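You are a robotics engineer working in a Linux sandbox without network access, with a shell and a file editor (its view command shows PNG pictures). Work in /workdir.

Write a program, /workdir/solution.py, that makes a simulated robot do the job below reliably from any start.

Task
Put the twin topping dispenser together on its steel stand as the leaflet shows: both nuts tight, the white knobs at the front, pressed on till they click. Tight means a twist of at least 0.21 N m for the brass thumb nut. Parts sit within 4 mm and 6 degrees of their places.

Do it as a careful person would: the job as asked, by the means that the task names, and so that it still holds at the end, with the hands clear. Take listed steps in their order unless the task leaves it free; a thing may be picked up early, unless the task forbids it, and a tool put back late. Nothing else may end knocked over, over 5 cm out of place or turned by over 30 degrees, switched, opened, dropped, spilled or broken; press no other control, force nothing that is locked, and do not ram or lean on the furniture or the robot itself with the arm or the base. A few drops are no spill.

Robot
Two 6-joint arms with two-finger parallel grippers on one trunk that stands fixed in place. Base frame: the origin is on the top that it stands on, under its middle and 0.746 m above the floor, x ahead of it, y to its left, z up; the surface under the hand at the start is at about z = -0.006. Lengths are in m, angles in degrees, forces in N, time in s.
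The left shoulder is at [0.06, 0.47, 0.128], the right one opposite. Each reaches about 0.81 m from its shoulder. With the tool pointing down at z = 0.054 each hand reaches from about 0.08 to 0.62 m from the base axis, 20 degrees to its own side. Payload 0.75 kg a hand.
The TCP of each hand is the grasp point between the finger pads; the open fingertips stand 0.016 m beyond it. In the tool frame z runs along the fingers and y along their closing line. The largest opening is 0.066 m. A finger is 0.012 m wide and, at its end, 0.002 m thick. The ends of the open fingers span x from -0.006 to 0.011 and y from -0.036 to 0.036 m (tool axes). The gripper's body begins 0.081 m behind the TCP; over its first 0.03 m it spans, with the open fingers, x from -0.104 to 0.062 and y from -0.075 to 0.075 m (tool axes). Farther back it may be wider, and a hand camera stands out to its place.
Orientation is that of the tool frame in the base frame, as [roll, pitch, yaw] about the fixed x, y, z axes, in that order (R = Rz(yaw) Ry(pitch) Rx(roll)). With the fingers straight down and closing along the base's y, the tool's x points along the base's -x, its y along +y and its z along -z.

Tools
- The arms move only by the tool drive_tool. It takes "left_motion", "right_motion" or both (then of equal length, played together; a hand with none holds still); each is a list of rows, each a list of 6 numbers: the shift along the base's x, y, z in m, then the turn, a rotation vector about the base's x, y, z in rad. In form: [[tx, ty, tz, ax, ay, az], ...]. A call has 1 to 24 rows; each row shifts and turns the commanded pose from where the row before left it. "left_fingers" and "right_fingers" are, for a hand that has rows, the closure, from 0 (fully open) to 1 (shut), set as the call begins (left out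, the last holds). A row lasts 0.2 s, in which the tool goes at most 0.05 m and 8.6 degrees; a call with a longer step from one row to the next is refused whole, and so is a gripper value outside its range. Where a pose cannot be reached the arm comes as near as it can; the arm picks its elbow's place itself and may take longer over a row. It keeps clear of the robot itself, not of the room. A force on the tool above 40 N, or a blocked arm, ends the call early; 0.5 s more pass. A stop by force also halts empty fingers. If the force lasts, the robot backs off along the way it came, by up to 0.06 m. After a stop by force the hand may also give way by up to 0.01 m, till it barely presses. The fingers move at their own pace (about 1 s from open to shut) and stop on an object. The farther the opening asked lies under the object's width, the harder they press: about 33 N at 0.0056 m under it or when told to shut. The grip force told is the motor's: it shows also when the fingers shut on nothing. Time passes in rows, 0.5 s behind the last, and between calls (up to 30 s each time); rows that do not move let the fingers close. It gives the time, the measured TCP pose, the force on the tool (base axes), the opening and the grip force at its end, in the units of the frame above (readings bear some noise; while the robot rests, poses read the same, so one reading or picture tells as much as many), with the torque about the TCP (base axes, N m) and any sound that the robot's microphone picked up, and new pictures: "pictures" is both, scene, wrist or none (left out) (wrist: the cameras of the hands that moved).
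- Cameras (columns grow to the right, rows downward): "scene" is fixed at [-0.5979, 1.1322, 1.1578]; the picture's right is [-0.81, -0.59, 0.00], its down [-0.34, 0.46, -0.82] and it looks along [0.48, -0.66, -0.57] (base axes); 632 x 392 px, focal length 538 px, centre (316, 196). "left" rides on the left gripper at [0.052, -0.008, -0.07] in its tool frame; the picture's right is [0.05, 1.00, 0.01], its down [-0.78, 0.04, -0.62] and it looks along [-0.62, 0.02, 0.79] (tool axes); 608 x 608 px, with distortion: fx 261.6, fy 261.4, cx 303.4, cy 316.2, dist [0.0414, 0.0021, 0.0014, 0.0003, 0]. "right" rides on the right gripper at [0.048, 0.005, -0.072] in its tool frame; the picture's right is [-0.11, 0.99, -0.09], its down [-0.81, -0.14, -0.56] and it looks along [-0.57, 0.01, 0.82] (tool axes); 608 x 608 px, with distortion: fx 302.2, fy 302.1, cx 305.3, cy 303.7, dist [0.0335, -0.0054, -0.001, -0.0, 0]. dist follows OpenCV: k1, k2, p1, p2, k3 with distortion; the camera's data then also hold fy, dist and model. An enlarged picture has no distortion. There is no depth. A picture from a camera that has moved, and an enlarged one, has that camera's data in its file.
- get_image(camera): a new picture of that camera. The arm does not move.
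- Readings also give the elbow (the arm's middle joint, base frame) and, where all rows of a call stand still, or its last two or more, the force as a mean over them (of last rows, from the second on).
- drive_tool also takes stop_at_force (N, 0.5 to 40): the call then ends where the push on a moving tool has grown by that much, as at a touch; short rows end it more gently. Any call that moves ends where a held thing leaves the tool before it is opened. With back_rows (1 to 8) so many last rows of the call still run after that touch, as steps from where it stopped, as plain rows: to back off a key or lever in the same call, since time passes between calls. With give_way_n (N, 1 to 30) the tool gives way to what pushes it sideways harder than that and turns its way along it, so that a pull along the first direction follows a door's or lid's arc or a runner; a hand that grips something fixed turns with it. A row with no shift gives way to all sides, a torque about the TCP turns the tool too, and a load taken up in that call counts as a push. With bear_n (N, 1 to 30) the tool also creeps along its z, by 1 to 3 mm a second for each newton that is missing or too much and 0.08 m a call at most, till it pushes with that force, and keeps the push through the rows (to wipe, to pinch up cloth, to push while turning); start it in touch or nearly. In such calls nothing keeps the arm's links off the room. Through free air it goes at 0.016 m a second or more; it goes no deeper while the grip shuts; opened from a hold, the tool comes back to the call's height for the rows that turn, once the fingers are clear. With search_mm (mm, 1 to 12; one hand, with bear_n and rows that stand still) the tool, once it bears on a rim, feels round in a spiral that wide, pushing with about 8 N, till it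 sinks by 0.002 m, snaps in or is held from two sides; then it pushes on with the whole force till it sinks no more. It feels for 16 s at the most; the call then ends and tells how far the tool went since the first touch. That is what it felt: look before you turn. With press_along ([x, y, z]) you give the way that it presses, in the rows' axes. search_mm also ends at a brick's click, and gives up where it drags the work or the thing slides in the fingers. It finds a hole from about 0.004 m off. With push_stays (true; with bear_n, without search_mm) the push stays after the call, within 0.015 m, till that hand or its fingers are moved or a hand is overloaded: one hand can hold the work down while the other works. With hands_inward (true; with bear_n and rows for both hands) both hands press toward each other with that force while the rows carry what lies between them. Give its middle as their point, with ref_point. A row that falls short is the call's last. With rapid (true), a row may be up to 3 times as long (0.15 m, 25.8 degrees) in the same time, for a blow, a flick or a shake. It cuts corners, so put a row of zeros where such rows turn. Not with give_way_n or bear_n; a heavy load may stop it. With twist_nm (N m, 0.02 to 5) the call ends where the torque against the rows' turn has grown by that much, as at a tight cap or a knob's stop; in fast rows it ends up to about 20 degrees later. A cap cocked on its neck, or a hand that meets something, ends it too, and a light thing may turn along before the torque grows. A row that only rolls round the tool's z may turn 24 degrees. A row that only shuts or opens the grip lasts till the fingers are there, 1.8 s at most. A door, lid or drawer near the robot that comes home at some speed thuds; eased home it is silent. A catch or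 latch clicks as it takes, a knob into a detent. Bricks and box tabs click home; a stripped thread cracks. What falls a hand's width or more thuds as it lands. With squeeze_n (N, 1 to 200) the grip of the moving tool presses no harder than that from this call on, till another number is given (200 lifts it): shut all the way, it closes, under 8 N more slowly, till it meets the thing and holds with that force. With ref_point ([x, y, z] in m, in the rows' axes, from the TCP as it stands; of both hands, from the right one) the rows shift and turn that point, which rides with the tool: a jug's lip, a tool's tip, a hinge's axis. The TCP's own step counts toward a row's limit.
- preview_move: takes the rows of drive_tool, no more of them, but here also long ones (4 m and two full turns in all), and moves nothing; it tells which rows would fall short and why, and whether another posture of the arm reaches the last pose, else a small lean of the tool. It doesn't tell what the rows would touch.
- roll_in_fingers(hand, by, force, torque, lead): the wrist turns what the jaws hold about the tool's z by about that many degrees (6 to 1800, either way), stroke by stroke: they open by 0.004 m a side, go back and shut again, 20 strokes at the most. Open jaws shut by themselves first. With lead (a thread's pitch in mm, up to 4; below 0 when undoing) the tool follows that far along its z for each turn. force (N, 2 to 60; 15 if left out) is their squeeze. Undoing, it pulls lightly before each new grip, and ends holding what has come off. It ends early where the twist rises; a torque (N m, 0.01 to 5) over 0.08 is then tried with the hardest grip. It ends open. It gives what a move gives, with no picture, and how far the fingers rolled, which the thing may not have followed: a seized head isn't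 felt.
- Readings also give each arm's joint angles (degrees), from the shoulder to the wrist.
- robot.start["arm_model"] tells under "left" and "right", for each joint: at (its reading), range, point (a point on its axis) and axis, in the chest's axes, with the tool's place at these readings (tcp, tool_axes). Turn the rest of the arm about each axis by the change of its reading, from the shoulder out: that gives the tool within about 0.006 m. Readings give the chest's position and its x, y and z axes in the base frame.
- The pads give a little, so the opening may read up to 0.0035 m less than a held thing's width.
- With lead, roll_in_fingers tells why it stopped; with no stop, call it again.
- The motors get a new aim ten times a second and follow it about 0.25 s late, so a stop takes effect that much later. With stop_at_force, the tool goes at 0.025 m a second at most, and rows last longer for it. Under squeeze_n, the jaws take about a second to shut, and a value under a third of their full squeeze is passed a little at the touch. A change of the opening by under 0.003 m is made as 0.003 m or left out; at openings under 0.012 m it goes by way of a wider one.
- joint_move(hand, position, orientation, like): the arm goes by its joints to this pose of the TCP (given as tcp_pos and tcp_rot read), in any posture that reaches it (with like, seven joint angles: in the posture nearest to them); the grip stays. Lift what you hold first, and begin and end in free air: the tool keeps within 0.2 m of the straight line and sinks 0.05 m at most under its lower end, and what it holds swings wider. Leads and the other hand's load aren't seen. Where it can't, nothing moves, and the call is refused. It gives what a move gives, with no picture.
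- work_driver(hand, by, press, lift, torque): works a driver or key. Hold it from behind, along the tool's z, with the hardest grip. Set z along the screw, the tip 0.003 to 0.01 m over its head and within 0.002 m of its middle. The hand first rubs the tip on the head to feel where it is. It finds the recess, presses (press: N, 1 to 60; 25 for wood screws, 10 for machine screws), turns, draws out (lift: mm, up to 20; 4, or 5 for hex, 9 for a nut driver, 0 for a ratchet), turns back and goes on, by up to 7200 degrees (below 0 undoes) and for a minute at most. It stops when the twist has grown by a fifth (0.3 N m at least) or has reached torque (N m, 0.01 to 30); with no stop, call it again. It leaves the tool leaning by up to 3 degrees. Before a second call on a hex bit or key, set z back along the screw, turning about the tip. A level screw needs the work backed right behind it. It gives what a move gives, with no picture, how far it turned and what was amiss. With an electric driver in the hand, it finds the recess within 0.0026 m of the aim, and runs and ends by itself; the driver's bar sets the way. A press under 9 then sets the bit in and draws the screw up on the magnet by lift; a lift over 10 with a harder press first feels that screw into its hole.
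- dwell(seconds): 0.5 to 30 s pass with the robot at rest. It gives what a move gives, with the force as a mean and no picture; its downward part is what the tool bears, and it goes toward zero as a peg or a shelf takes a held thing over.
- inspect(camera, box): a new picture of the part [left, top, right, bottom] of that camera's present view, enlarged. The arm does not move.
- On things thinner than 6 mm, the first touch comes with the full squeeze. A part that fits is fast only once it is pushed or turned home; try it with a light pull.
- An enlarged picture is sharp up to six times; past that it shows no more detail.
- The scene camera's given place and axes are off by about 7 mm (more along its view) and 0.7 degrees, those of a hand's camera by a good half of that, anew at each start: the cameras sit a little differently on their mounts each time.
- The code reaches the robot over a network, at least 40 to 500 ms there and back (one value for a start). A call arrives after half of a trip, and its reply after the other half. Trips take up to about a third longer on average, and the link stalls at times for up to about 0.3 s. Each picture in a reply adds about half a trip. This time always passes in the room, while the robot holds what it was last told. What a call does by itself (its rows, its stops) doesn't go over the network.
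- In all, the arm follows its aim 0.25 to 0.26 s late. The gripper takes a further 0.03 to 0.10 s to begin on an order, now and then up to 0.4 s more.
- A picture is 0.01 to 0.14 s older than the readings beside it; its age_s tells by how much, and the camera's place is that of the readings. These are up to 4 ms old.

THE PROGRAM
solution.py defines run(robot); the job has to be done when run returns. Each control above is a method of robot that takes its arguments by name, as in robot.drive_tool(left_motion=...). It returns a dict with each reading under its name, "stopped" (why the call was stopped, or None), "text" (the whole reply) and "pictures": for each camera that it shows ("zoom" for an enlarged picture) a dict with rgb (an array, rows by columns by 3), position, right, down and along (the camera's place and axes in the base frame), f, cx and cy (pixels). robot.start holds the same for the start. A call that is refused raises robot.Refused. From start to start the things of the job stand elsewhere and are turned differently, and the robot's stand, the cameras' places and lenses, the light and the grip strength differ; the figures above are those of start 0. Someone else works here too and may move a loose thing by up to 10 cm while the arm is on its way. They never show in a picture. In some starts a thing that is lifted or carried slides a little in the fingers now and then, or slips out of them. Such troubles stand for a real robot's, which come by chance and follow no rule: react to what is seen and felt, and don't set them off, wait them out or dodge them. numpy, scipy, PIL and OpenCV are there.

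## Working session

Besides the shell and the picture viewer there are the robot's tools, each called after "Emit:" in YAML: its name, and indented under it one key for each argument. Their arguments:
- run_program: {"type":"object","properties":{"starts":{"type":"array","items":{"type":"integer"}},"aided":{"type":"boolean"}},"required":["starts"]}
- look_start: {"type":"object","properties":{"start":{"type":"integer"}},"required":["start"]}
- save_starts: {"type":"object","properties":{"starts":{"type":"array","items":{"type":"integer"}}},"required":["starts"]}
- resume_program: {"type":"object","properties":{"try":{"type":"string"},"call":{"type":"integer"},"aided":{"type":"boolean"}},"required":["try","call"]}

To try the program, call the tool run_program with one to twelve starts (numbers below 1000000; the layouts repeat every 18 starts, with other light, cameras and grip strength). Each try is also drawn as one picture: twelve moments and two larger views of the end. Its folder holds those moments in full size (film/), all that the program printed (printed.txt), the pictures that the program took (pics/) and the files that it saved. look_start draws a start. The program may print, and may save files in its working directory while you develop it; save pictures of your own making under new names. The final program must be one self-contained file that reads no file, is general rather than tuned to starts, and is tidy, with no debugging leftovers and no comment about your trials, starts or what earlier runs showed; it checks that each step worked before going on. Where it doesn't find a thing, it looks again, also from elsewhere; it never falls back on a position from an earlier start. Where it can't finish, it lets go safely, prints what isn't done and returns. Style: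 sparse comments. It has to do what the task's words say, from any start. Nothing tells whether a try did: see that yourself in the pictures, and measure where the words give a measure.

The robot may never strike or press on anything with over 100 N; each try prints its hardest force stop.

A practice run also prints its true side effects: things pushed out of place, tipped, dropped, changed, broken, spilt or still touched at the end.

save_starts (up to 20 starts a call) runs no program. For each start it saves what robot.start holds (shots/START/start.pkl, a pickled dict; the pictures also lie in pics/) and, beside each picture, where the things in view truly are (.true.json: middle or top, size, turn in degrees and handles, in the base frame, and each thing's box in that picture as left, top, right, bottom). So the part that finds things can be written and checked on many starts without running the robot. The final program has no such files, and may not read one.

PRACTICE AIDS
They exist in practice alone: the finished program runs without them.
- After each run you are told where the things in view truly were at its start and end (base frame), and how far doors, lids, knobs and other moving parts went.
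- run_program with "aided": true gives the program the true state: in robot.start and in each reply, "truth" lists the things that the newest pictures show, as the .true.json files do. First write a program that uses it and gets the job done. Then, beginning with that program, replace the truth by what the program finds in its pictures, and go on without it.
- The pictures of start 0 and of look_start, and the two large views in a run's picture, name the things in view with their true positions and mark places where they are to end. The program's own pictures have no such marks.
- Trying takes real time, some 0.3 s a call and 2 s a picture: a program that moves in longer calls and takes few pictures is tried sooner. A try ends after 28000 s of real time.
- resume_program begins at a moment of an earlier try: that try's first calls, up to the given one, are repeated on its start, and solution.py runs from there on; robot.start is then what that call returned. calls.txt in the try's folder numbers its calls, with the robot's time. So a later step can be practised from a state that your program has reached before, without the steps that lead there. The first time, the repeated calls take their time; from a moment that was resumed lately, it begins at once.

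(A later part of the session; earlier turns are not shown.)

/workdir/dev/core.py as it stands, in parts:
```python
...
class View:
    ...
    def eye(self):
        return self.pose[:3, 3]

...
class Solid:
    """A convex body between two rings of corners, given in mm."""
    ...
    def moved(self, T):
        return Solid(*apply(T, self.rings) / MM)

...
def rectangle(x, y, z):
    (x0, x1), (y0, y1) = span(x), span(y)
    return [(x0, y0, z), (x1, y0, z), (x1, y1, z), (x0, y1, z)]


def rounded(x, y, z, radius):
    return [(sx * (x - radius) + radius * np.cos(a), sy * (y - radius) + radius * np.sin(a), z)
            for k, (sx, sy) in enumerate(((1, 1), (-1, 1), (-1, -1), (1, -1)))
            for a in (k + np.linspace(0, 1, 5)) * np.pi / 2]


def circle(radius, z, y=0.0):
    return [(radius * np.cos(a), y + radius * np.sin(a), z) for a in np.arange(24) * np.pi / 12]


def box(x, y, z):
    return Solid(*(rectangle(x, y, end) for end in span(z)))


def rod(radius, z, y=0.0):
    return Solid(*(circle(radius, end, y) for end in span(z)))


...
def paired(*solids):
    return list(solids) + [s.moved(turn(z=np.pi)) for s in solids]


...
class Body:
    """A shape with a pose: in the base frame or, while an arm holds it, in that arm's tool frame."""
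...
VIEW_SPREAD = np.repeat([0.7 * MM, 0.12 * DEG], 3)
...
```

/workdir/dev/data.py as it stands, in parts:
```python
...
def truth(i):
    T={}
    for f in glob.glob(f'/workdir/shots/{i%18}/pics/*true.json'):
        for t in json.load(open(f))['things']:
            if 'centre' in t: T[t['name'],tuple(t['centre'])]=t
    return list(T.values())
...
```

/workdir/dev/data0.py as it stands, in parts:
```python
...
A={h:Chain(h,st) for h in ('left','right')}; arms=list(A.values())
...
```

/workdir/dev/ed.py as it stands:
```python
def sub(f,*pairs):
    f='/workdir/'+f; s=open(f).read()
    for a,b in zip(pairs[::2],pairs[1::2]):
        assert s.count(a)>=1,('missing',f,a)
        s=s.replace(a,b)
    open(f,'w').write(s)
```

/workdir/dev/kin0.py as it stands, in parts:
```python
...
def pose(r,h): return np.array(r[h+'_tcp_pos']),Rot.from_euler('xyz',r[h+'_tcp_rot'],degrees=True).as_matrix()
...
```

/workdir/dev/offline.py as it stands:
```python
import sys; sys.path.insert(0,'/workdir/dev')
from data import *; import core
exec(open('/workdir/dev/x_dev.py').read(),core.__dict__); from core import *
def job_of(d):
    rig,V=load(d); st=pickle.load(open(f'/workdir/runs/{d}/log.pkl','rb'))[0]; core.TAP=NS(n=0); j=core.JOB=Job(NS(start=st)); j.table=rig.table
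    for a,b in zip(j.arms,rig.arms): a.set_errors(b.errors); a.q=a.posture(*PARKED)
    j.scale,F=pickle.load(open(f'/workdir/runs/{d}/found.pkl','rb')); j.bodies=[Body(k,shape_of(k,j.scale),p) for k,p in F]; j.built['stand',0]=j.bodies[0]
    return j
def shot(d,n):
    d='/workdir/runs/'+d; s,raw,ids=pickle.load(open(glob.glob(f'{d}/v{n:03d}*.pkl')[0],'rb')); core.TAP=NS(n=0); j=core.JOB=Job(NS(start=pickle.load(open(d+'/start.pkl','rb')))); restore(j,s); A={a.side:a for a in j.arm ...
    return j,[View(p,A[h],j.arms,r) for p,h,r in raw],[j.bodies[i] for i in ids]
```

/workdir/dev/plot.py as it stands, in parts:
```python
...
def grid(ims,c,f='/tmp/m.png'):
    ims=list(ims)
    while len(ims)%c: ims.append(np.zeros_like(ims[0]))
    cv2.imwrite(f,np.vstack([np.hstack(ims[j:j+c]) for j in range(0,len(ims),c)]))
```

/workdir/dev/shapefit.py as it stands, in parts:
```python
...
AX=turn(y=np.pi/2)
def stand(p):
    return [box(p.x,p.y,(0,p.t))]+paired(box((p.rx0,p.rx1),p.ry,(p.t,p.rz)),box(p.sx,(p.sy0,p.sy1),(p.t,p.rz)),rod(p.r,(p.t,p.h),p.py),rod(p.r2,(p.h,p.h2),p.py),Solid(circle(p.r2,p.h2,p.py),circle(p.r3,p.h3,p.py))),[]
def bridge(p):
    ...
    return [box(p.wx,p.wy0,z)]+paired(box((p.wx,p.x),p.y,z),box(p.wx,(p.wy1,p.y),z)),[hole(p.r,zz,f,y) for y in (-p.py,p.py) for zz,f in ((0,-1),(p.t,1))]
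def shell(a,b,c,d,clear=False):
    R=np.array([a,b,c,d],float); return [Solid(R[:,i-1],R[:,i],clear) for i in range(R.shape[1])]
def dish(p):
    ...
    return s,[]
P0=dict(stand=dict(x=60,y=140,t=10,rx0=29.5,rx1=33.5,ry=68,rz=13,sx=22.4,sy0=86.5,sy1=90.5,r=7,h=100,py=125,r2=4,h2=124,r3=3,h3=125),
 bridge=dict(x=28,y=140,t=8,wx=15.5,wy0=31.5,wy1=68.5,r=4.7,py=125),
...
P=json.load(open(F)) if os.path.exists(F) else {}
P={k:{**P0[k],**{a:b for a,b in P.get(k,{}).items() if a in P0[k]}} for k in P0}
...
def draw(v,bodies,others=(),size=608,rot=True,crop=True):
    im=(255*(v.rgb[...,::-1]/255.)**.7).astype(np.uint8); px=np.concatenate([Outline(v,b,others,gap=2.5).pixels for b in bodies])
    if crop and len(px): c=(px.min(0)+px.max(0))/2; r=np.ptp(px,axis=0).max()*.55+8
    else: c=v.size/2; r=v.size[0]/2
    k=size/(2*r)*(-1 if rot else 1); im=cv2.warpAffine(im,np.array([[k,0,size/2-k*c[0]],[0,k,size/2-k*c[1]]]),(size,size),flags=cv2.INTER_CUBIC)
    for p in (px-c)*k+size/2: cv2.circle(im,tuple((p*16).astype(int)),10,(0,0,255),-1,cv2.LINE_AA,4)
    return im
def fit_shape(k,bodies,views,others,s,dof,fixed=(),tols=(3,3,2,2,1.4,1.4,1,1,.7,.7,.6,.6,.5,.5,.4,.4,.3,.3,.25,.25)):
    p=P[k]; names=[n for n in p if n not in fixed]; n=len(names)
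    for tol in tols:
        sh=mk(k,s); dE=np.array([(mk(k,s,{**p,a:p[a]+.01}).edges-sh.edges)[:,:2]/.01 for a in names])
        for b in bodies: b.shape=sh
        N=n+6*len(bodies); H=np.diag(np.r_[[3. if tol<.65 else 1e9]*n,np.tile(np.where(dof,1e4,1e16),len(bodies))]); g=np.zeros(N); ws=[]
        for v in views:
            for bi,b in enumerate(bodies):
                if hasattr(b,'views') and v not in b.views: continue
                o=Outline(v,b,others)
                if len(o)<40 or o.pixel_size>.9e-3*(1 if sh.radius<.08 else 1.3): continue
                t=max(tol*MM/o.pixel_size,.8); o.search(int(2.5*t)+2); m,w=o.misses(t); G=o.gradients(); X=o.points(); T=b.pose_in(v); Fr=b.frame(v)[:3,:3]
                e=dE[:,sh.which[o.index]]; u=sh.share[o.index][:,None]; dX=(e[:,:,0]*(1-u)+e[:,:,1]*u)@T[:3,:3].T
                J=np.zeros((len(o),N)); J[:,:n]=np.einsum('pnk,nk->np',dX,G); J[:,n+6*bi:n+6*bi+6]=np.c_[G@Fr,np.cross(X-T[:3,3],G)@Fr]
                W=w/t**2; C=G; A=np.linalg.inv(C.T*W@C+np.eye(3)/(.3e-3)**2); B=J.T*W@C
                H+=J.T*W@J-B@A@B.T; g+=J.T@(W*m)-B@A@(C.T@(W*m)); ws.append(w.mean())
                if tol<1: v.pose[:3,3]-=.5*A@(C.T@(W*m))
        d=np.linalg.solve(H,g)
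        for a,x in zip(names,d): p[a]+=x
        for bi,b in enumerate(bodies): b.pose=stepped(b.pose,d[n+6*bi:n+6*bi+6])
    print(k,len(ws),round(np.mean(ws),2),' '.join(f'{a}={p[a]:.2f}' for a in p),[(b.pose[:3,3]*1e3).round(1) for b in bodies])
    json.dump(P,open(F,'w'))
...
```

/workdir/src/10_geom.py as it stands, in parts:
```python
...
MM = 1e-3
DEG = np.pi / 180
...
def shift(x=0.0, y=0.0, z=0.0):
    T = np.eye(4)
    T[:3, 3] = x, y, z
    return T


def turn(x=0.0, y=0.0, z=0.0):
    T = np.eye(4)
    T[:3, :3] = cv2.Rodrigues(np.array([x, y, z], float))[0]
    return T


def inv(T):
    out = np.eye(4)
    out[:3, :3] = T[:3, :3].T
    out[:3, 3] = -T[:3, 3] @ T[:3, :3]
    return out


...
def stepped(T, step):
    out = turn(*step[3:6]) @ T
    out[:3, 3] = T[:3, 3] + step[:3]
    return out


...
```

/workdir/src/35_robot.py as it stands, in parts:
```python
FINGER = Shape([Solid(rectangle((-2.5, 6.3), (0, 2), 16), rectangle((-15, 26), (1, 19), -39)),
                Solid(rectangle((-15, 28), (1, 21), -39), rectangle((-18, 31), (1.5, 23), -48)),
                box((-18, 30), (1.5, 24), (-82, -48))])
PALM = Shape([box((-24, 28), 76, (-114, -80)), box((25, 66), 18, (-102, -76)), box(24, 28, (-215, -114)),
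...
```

Emit:
run_program:
  starts: [2]

```text
start 2: the program ran to its end; ended at 200 s after 107 calls; force stops 0; side effects: none; picture: runs/010_start2/film.png
truly, at the start (base frame, m): spill dish middle [0.23, -0.296, 0.002], turned -73.0 degrees; dispenser bridge middle [0.167, 0.036, 0.008], turned 89.0 degrees; topping chute middle [0.299, 0.213, 0.019], turned -56.0 degrees; paddle wheel middle [0.187, 0.313, 0.013], turned -101.0 degrees; topping hopper middle [0.436, 0.23, 0.055], turned 166.0 degrees; hopper lid middle [0.297, 0.455, 0.006], turned -61.0 degrees; topping chute middle [0.05, -0.272, 0.019], turned -132.0 degrees; paddle wheel middle [0.424, -0.25, 0.013], turned -85.0 degrees; topping hopper middle [0.46, 0.013, 0.055], turned 102.0 degrees; hopper lid middle [0.435, -0.451, 0.006], turned -174.0 degrees; brass thumb nut middle [0.077, 0.121, 0.0], turned -111.0 degrees; paddle knob middle [0.03, 0.309, 0.014], turned 104.0 degrees; brass thumb nut middle [0.272, -0.21, 0.0], turned -78.0 degrees; paddle knob middle [0.047, 0.242, 0.014], turned -68.0 degrees; leaflet middle [0.615, -0.273, 0.115], turned -81.0 degrees
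truly, at the end (base frame, m): spill dish middle [0.295, 0.011, 0.018], turned -83.0 degrees; dispenser bridge middle [0.294, 0.009, 0.101], turned 97.0 degrees; topping chute middle [0.299, 0.213, 0.019], turned -56.0 degrees; paddle wheel middle [0.187, 0.313, 0.013], turned -101.0 degrees; topping hopper middle [0.436, 0.23, 0.055], turned 166.0 degrees; hopper lid middle [0.297, 0.455, 0.006], turned -61.0 degrees; topping chute middle [0.05, -0.272, 0.019], turned -132.0 degrees; paddle wheel middle [0.424, -0.25, 0.013], turned -85.0 degrees; topping hopper middle [0.46, 0.013, 0.055], turned 102.0 degrees; hopper lid middle [0.435, -0.451, 0.006], turned -174.0 degrees; brass thumb nut middle [0.077, 0.121, 0.0], turned -111.0 degrees; paddle knob middle [0.03, 0.309, 0.014], turned 104.0 degrees; paddle knob middle [0.047, 0.242, 0.014], turned -68.0 degrees; dispenser stand middle [0.294, 0.009, 0.054], turned -83.0 degrees; bridge rest middle [0.162, 0.007, -0.002], turned -89.0 degrees; knob rest middle [0.039, 0.276, -0.003], turned -76.0 degrees
35 0.988 -0.00781 2824 [('stand', 0.65), ('bridge', 0.63), ('dish', 0.53), ('wheel', 0.6), ('wheel', 0.62), ('nut', 0.61), ('nut', 0.49), ('knob', 0.54), ('knob', 0.45), ('lid', 0.52), ('lid', 0.63), ('chute', 0.48), ('chute', 0.48), ('hopper', 0.53), ('hopper', 0.5)]
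35 checkpoint 76 s
35 == dish 0 right 1.45 lean 10 0.0553 [63.0, 36.0, 76.0, 5.0, 58.0, -39.0]
38 look [0.2 1.9 1.2 | -0.0 -0.0 -0.1] 0.588
39 settle [0.0 0.5 1.2]
40 settle [0.1 1.0 0.8]
41 width 0.0545 0.0553 [-1.1 1.0 -0.1 | -0.1 0.2 -0.3]
53 measure [-0.6 -3.5 -0.6 | -0.3 0.4 0.0] [-0.0 0.0 0.0 | -0.0 -0.0 -0.0] [0.61, 0.59, 0.57, 0.51, 0.53, 0.65, 0.5, 0.49, 0.57, 0.73]
63 settle [0.1 0.0 0.9]
64 down -4.68e-05 [0.2 1.1 3.1 | 0.4 -0.1 -0.0] [-3.4 -6.3 4.0] None
65 down -0.001 [0.7 1.7 3.6 | 0.6 -0.4 0.3] [-2.5 -6.8 10.8] None
68 measure [0.5 1.4 1.9 | 0.2 1.6 0.6] [-0.0 0.0 0.0 | 0.0 -0.0 0.0] [0.56, 0.54, 0.5, 0.52, 0.59, 0.76]
68 in [1.2 3.1 4.5 | 0.8 1.2 0.8]
70 checkpoint 147 s
70 == bridge 0 left 0.289 lean 10 0.0553 [-62.0, 29.0, 73.0, -1.0, 70.0, 23.0]
73 look [-0.2 0.2 0.3 | -0.0 0.0 -0.1] 0.639
76 settle [0.5 0.6 0.4]
77 settle [0.8 0.1 0.8]
78 width 0.055 0.0553 [-0.0 -0.2 -0.1 | -0.3 -0.0 -0.3]
90 measure [-0.1 0.0 -0.2 | -0.4 -0.2 0.1] [-0.0 0.0 -0.0 | 0.0 -0.0 0.0] [0.75, 0.76, 0.84, 0.82, 0.63, 0.5, 0.78, 0.69, 0.72, 0.61]
100 settle [0.6 0.4 1.6]
101 down 0.0177 [-0.5 -0.8 0.3 | -0.3 0.0 0.0] [2.0 -4.0 1.6] None
102 down -0.001 [0.5 0.6 4.0 | -0.4 -0.4 -0.1] [0.5 -1.1 1.7] None
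105 measure [0.0 0.1 -0.1 | 0.1 -0.0 0.1] [0.0 -0.0 -0.0 | -0.0 -0.0 0.0] [0.79, 0.8, 0.64, 0.68, 0.69, 0.67]
105 in [0.5 0.7 2.9 | -0.2 -0.4 0.0]
107 checkpoint 208 s
```

```bash
cd /workdir/runs/010_start2; cut -c7- moves.txt | sed -n '5,16p;25,36p'; python3 -c "
import cv2,numpy as np
a=cv2.imread('v090_measure.jpg');b=cv2.imread('v105_measure.jpg');c=cv2.imread('v068_measure.jpg')
cv2.imwrite('/tmp/m.png',cv2.resize(np.vstack([np.hstack([a[:,:608],a[:,608*3:]]),np.hstack([b[:,:608],c[:,:1216]])]),None,fx=.85,fy=.85,interpolation=cv2.INTER_AREA))"
```

```text
[ 0.49  1.18 -0.45 -0.06 -1.08  0.28] [-0.09 -0.01  0.08  0.2   0.24 -0.11] [-0.4 -1.1 -0.4 | -0.2 0.3 -0.0]
[ 0.09  0.01 -0.08 -0.2  -0.24  0.11] [-0.06  0.07 -0.06  0.18 -0.34 -0.04] [0.7 1.2 -0.1 | 0.4 -0.0 -0.1]
[ 0.06 -0.07  0.06 -0.18  0.34  0.04] [ 0.05  0.03  0.01 -0.1   0.08  0.18] [-0.3 -0.3 -0.3 | -0.1 0.0 -0.1]
[-0.05 -0.03 -0.01  0.1  -0.08 -0.18] [ 0.07  0.    0.01  0.02 -0.07  0.25] [-0.5 0.4 -0.0 | 0.1 0.0 -0.2]
[-0.07 -0.   -0.01 -0.02  0.07 -0.25] [ 0.09 -0.   -0.03 -0.   -0.32 -0.3 ] [-0.1 1.4 0.3 | 0.3 -0.2 0.3]
[-0.09  0.    0.03  0.    0.32  0.3 ] [ 0.    0.02  0.41 -0.3   0.29  0.09] [-0.8 -3.2 -2.6 | -0.8 0.1 0.1]
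[-0.   -0.02 -0.41  0.3  -0.29 -0.09] [-0.06  0.01 -0.18  0.38 -0.04 -0.22] [-0.0 1.3 1.0 | 0.3 0.2 0.0]
[ 0.06 -0.01  0.18 -0.38  0.04  0.22] [-0.14  0.06 -0.27  0.02  0.26 -0.13] [1.3 -0.2 0.8 | -0.0 0.0 0.0]
[ 0.14 -0.06  0.27 -0.02 -0.26  0.13] [ 0.11  0.09 -0.3  -0.03  0.25  0.14] [-0.6 0.9 0.7 | -0.0 0.0 0.0]
[-0.11 -0.09  0.3   0.03 -0.25 -0.14] [ 0.02 -0.03  0.21 -0.02 -0.28  0.01] [-0.1 -0.1 -0.8 | 0.1 -0.1 -0.0]
[-0.02  0.55  0.28  0.08 -0.73 -0.14] [ 0.02 -0.31 -0.03  0.07 -0.05  0.03] [0.1 1.0 3.1 | 0.4 -0.1 -0.0]
[-0.02  0.38  0.1  -0.06 -0.08 -0.05] [ 0.02 -0.42  0.1   0.02 -0.38 -0.31] [0.5 1.5 3.6 | 0.6 -0.4 0.3]
[-0.11  0.5  -0.2   0.14  0.32 -0.24] [-0.04  0.09 -0.24  0.17  0.39 -0.05] [-0.1 0.4 0.3 | 0.3 -0.0 -0.0]
[ 0.04 -0.09  0.24 -0.17 -0.39  0.05] [-0.03  0.05  0.25 -0.12 -0.16  0.14] [-0.8 0.1 -1.7 | 0.1 0.1 -0.1]
[ 0.03 -0.05 -0.25  0.12  0.16 -0.14] [ 0.04  0.08  0.16 -0.06 -0.02 -0.  ] [-0.1 0.6 -1.6 | 0.2 0.2 0.1]
[-0.04 -0.08 -0.16  0.06  0.02  0.  ] [ 0.05  0.07 -0.29 -0.    0.22 -0.33] [0.6 -0.2 1.0 | -0.0 0.1 0.4]
[-0.05 -0.07  0.29  0.   -0.22  0.33] [-0.08  0.04  0.09  0.28 -0.28  0.27] [0.5 -0.4 -0.8 | 0.0 -0.4 -0.4]
[ 0.08 -0.04 -0.09 -0.28  0.28 -0.27] [-0.04  0.09 -0.12 -0.21  0.2   0.15] [-1.0 -0.3 -0.2 | 0.1 0.2 -0.2]
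[ 0.04 -0.09  0.12  0.21 -0.2  -0.15] [ 0.03  0.09  0.21  0.13 -0.04 -0.46] [0.3 1.0 -2.1 | 0.3 0.1 0.5]
[-0.03 -0.09 -0.21 -0.13  0.04  0.46] [ 0.01  0.07 -0.24 -0.07 -0.05  0.24] [0.4 -1.1 0.8 | -0.2 -0.1 -0.2]
[-0.01 -0.07  0.24  0.07  0.05 -0.24] [-0.01  0.07 -0.36  0.07  0.47 -0.3 ] [0.0 0.2 1.1 | 0.2 0.1 0.2]
[ 0.01  0.14  1.36 -0.1  -1.68  0.38] [-0.04 -0.11  0.17 -0.15 -0.33 -0.03] [-0.5 -0.8 0.3 | -0.3 0.0 0.0]
[ 0.03  0.82  2.3   0.07 -2.83  0.27] [-0.   -0.62  0.31  0.2  -0.21  0.03] [0.4 0.7 4.0 | -0.4 -0.4 -0.1]
[ 0.4  -3.21 -4.23  0.09  7.46 -0.14] [ 0.01  0.52 -0.14  0.08 -0.02  0.17] [0.7 -0.6 -3.9 | 0.4 0.1 -0.2]
```

View /tmp/m.png

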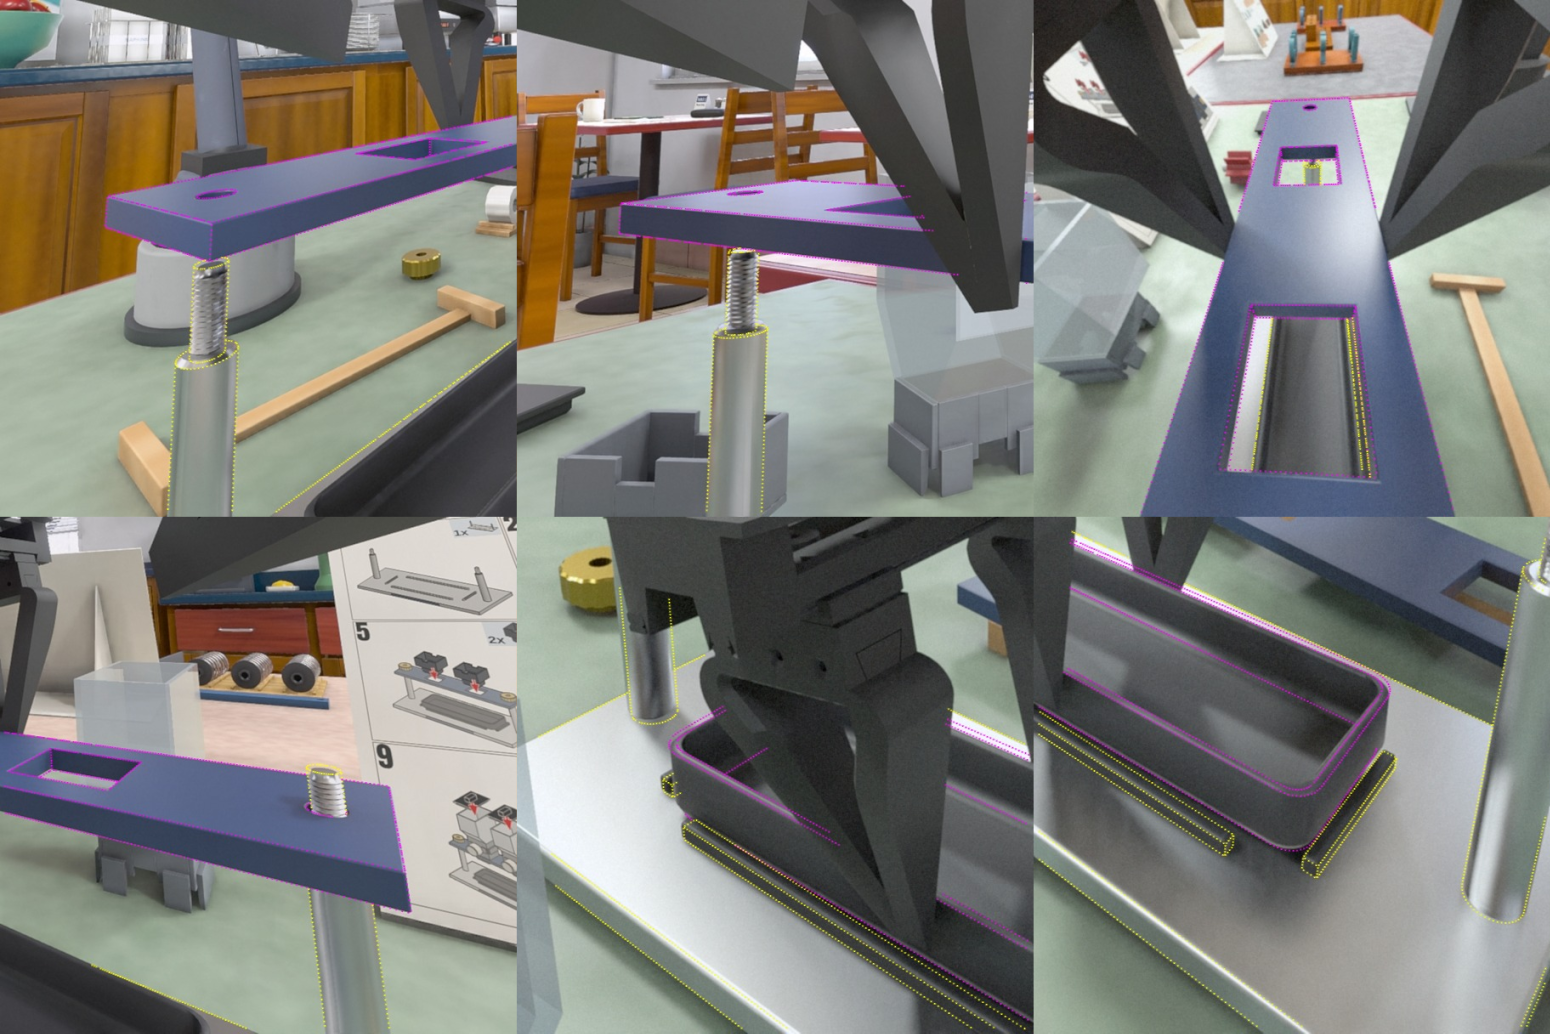

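```bash
cd /workdir/runs/010_start2; ls film | tr '\n' ' '; cd /workdir/dev; sed -i 's/,clear=False//; s/R\[:,i\],clear)/R[:,i])/; s/,True)/)/g' shapefit.py; cat > /tmp/a.py <<'E'
import sys; sys.path.insert(0,'/workdir/dev')
from offline import *; import shapefit as sf
j,V,(b,st)=shot('010_start2',53); W=V
for n in (68,90,105): W=W+shot('010_start2',n)[1]
sf.P['stand'].update(t=12,rz=16)
sf.fit_shape('stand',[st],W,[st],j.scale,[1,1,0,0,0,1],tols=(1,1,.6,.6,.6,.6,.5,.5,.4,.4,.3,.3,.25,.25))
sf.P['dish'].update(h=20,f=2)
b.pose=b.placed; b.holder=None
sf.fit_shape('dish',[b],V,[st,b],j.scale,[1,1,1,1,1,1],fixed=('h',))
grid([draw(v,[b,st],[b,st],608,crop=0) for v in V]+[draw(W[10],[st],[st],608,crop=0)],3)
E
python3 /tmp/a.py
```

```text
00_0s.png 01_15s.png 02_27s.png 03_46s.png 04_84s.png 05_100s.png 06_114s.png 07_126s.png 08_141s.png 09_167s.png 10_189s.png 11_200s.png stand 16 0.4 x=59.18 y=139.41 t=10.90 rx0=29.51 rx1=33.07 ry=69.73 rz=14.85 sx=23.40 sy0=86.47 sy1=90.30 r=7.03 h=102.55 py=125.34 r2=3.95 h2=122.64 r3=2.91 h3=123.91 [array([293.7,   5.5,  -6.1])]
dish 5 0.52 x=28.01 y=85.59 x0=26.05 y0=84.17 h=20.00 w=2.38 f=3.01 r=7.70 [array([295.7,   0.1,  19.2])]
```

View /tmp/m.png

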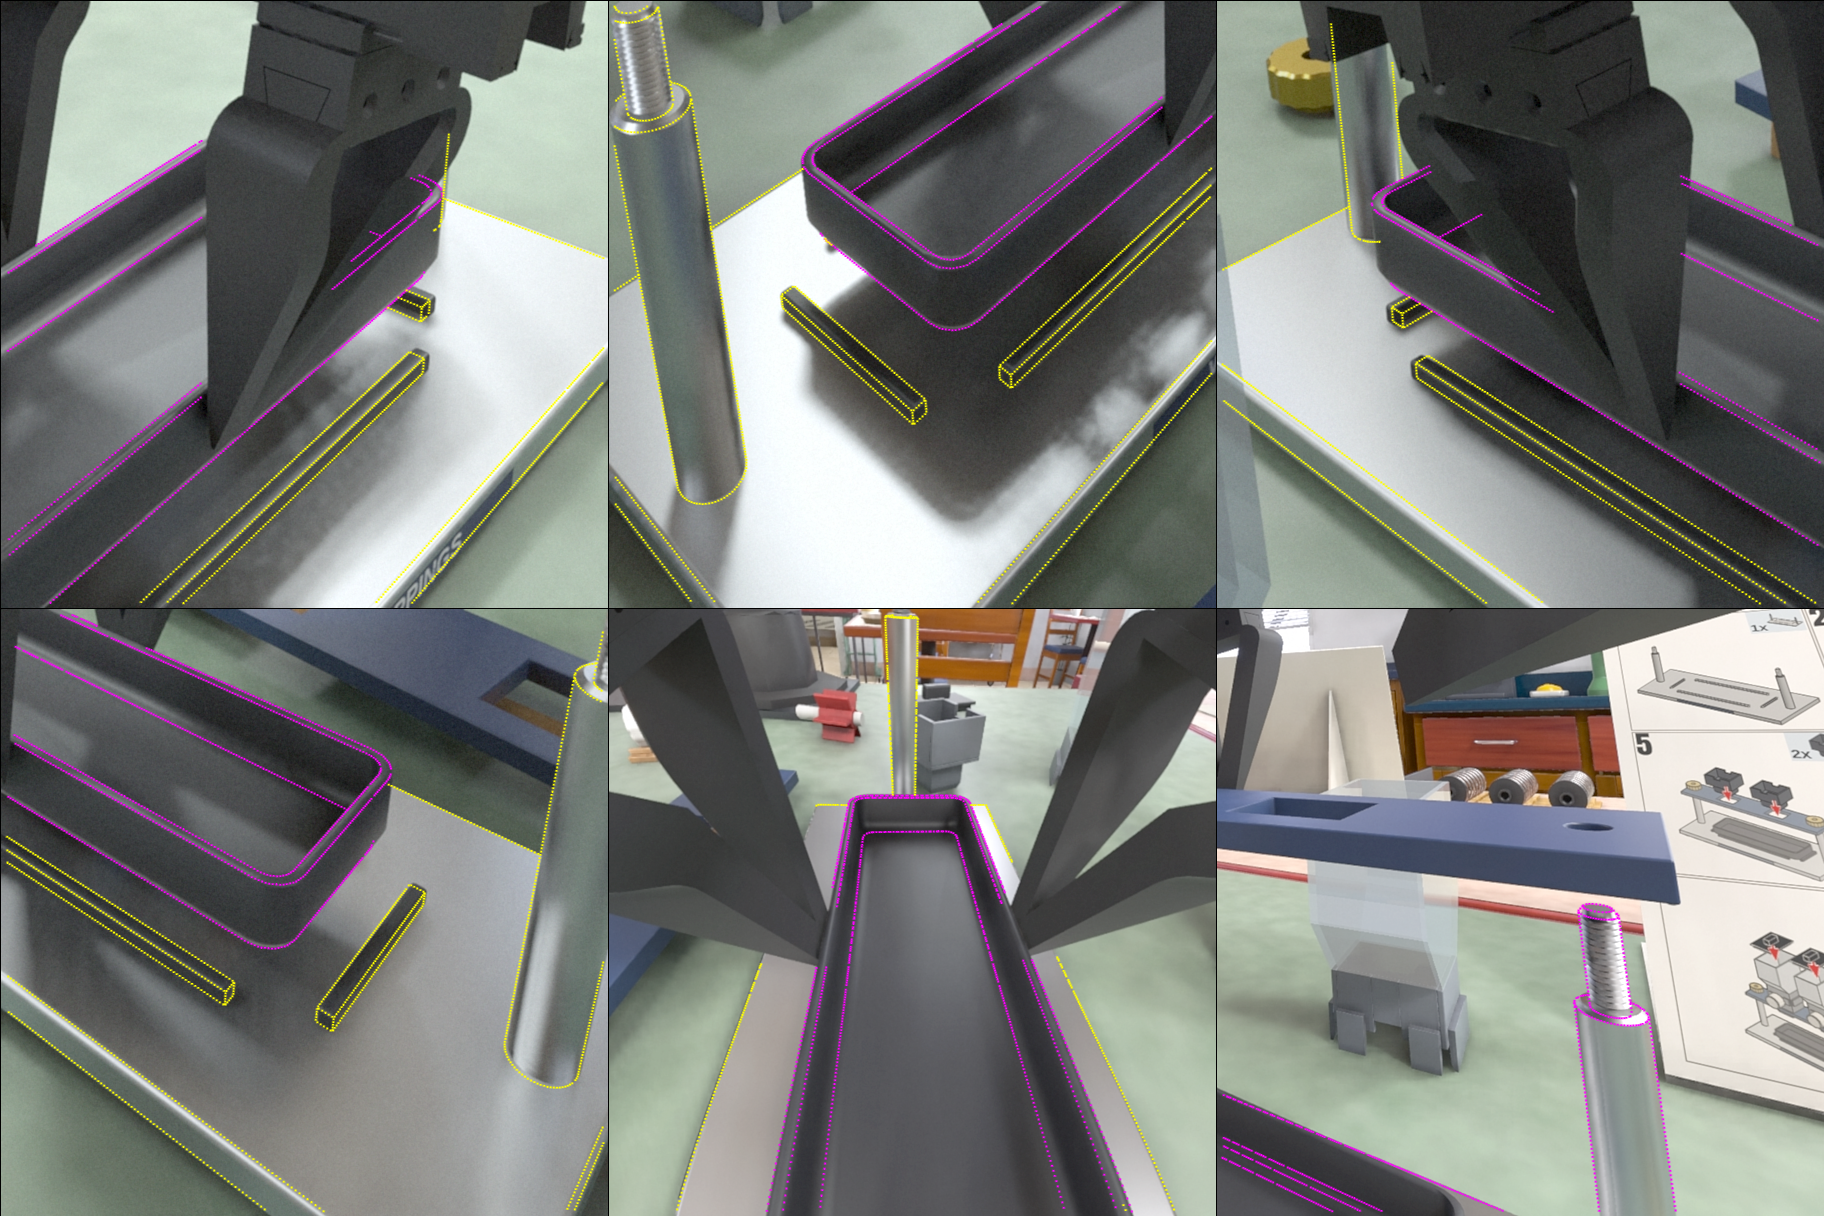

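```bash
cd /workdir/dev; cat >> data.py <<'E'
NOM={'dispenser bridge':(280,56,8),'spill dish':(170,56,20),'topping hopper':(63,96,125),'hopper lid':(58,98,28),'topping chute':(56,46,54),'dispenser stand':(280,120,126),'paddle wheel':(45,0,72),'brass thumb nut':(30,30,16),'paddle knob':(0,0,26)}
def true_scale(i):
    S=np.arange(.9,1.1,.0001); c=0
    for t in truth(i):
        for n,x in zip(NOM.get(t['name'],()),t.get('size',())):
            if n: c=c+(abs(S*n-x*1e3)>.5)
    S=S[c==c.min()]; return round(S.mean(),4),round(np.ptp(S)/2,4),c.min()
E
python3 - <<'E'
import sys; sys.path.insert(0,'/workdir/dev')
from ed import sub
sub('dev/shapefit.py',"    return [box(p.x,p.y,(0,p.t))]+paired(box((p.rx0,p.rx1),p.ry,(p.t,p.rz)),box(p.sx,(p.sy0,p.sy1),(p.t,p.rz)),rod(p.r,(p.t,p.h),p.py),rod(p.r2,(p.h,p.h2),p.py),",
"""    return [barx(p.x-p.e,(-p.y,p.y),(0,p.t),p.e),barx(p.y-p.e,(-p.x,p.x),(0,p.t),p.e).moved(turn(z=np.pi/2))]+paired(barx(p.ry,(p.rx0,p.rx1),(p.t-2,p.rz),p.re).moved(turn(z=np.pi/2)),barx(p.sx,(p.sy0,p.sy1),(p.t-2,p.rz),p.re),rod(p.r,(p.t,p.h),p.py),Solid(circle(p.r,p.h,p.py),circle(p.r1,p.h1,p.py)),rod(p.r2,(p.h1,p.h2),p.py),""",
"def stand(p):","""def barx(l,y,z,r):
    return Solid(*(rounded((z[1]-z[0])/2,(y[1]-y[0])/2,e,r) for e in(-l,l))).moved(shift(0,np.mean(y)*MM,np.mean(z)*MM)@AX)
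def stand(p):""","stand=dict(x=60,","stand=dict(e=2,re=1,r1=5.5,h1=106,x=60,")
E
cat > /tmp/a.py <<'E'
import sys; sys.path.insert(0,'/workdir/dev')
from offline import *; import shapefit as sf
print([tuple(map(float,true_scale(i))) for i in range(8)],[t['size'] for i in (1,3,4,5) for t in truth(i) if 'stand' in t['name']])
j,V,(b,st)=shot('010_start2',53)
im=[V[1].rgb[::-1,::-1,::-1][:200,:200],V[3].rgb[::-1,::-1,::-1][250:450,260:460],V[1].rgb[::-1,::-1,::-1][400:600,408:608],shot('010_start2',90)[1][3].rgb[::-1,::-1,::-1][260:460,170:370]]
grid([cv2.resize(i,(450,450),interpolation=cv2.INTER_CUBIC) for i in im],4)
E
python3 /tmp/a.py
```

```text
[(1.0755, 0.0004, 0.0), (1.0074, 0.0005, 1.0), (0.9925, 0.0004, 0.0), (1.0786, 0.0005, 1.0), (1.0116, 0.0004, 1.0), (0.9727, 0.0004, 1.0), (0.9534, 0.0002, 1.0), (0.9938, 0.0007, 0.0)] [[0.282, 0.121, 0.126], [0.302, 0.129, 0.135], [0.283, 0.121, 0.126], [0.272, 0.117, 0.122]]
```

View /tmp/m.png

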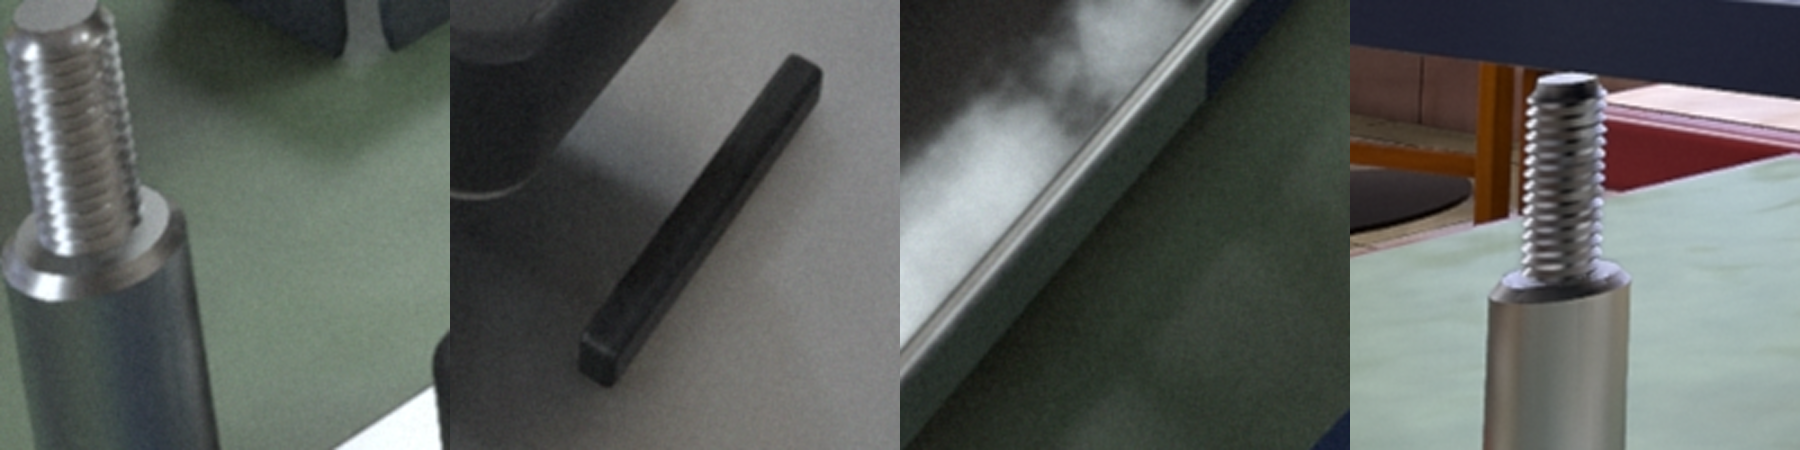

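```bash
cd /workdir/dev; sed -i 's/(280,120,126)/(280,120,125)/' data.py; python3 - <<'E'
import sys; sys.path.insert(0,'/workdir/dev')
from ed import sub
sub('dev/shapefit.py','C=G; A=np.linalg.inv(C.T*W@C+np.eye(3)/(.3e-3)**2)','C=np.c_[G,np.cross(X-v.eye,G)]; A=np.linalg.inv(C.T*W@C+np.diag((VIEW_SPREAD/2)**-2))','v.pose[:3,3]-=.5*A@(C.T@(W*m))','v.pose=stepped(v.pose,-.5*A@(C.T@(W*m)))')
sub('src/35_robot.py','rectangle((-2.5, 6.3), (0, 2), 16), rectangle((-15, 26), (1, 19), -39)','rectangle((-3, 6.3), (0, 2), 16), rectangle((-18, 26), (1, 19), -39)','rectangle((-15, 28), (1, 21), -39), rectangle((-18, 31), (1.5, 23), -48)','rectangle((-18, 28), (1, 21), -39), rectangle((-21, 31), (1.5, 24), -48)','box((-18, 30), (1.5, 24)','box((-21, 30), (1.5, 25)')
E
python3 ../build.py; cat > /tmp/a.py <<'E'
import sys; sys.path.insert(0,'/workdir/dev')
from offline import *; import shapefit as sf
W=[]
for n in (105,90,68,53):
    j,V,(b,st)=shot('010_start2',n)
    for v in V: v.links+=[(x.shape,x.placed) for x in j.bodies if x is not st]
    W+=V
sf.P['stand'].update(t=12,rz=16,h=103.6,h1=105,h2=124,h3=125,x=60,y=140)
sf.fit_shape('stand',[st],W,[st],.9925,[1,1,1,1,1,1],fixed=('h3',),tols=(1,1,.7,.6,.6,.6,.6,.5,.5,.4,.4,.3,.3,.25,.25)); print(j.table,st.pose[:3,2]/DEG)
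import data0 as D
st=Body('stand',None,shift(.3625,-.047,D.TZ)@turn(z=5*DEG))
sf.fit_shape('stand',[st],D.V+D.Z,[st],1.0755,[1,1,1,1,1,1],fixed=('h3',)); print(D.TZ,st.pose[:3,2]/DEG)
j,V,(b,st)=shot('010_start2',90); b.pose=b.placed; b.holder=None
sf.fit_shape('bridge',[b],V,[st,b],.9925,[1,1,1,1,1,1])
E
python3 /tmp/a.py
```

```text
stand 16 0.6 e=3.05 re=0.83 r1=5.79 h1=105.06 x=59.40 y=139.47 t=13.47 rx0=29.55 rx1=32.88 ry=69.89 rz=17.24 sx=23.40 sy0=86.70 sy1=90.55 r=6.97 h=103.46 py=125.37 r2=3.94 h2=124.46 r3=1.70 h3=125.00 [array([293.5,   4.6,  -6.9])]
-0.00780881920111316 [-0.01  0.03 57.3 ]
stand 53 0.69 e=3.09 re=0.95 r1=5.83 h1=104.43 x=59.36 y=139.37 t=13.20 rx0=29.56 rx1=33.48 ry=69.19 rz=16.47 sx=23.68 sy0=86.41 sy1=90.46 r=6.95 h=102.60 py=125.13 r2=3.92 h2=122.53 r3=2.84 h3=125.00 [array([363.8, -47.4,  -5.1])]
-0.005765526583643592 [-0.01  0.02 57.3 ]
bridge 5 0.74 x=27.90 y=139.49 t=7.64 wx=15.76 wy0=31.42 wy1=68.90 r=4.40 py=125.23 [array([294.6,   5.7, 125.3])]
```

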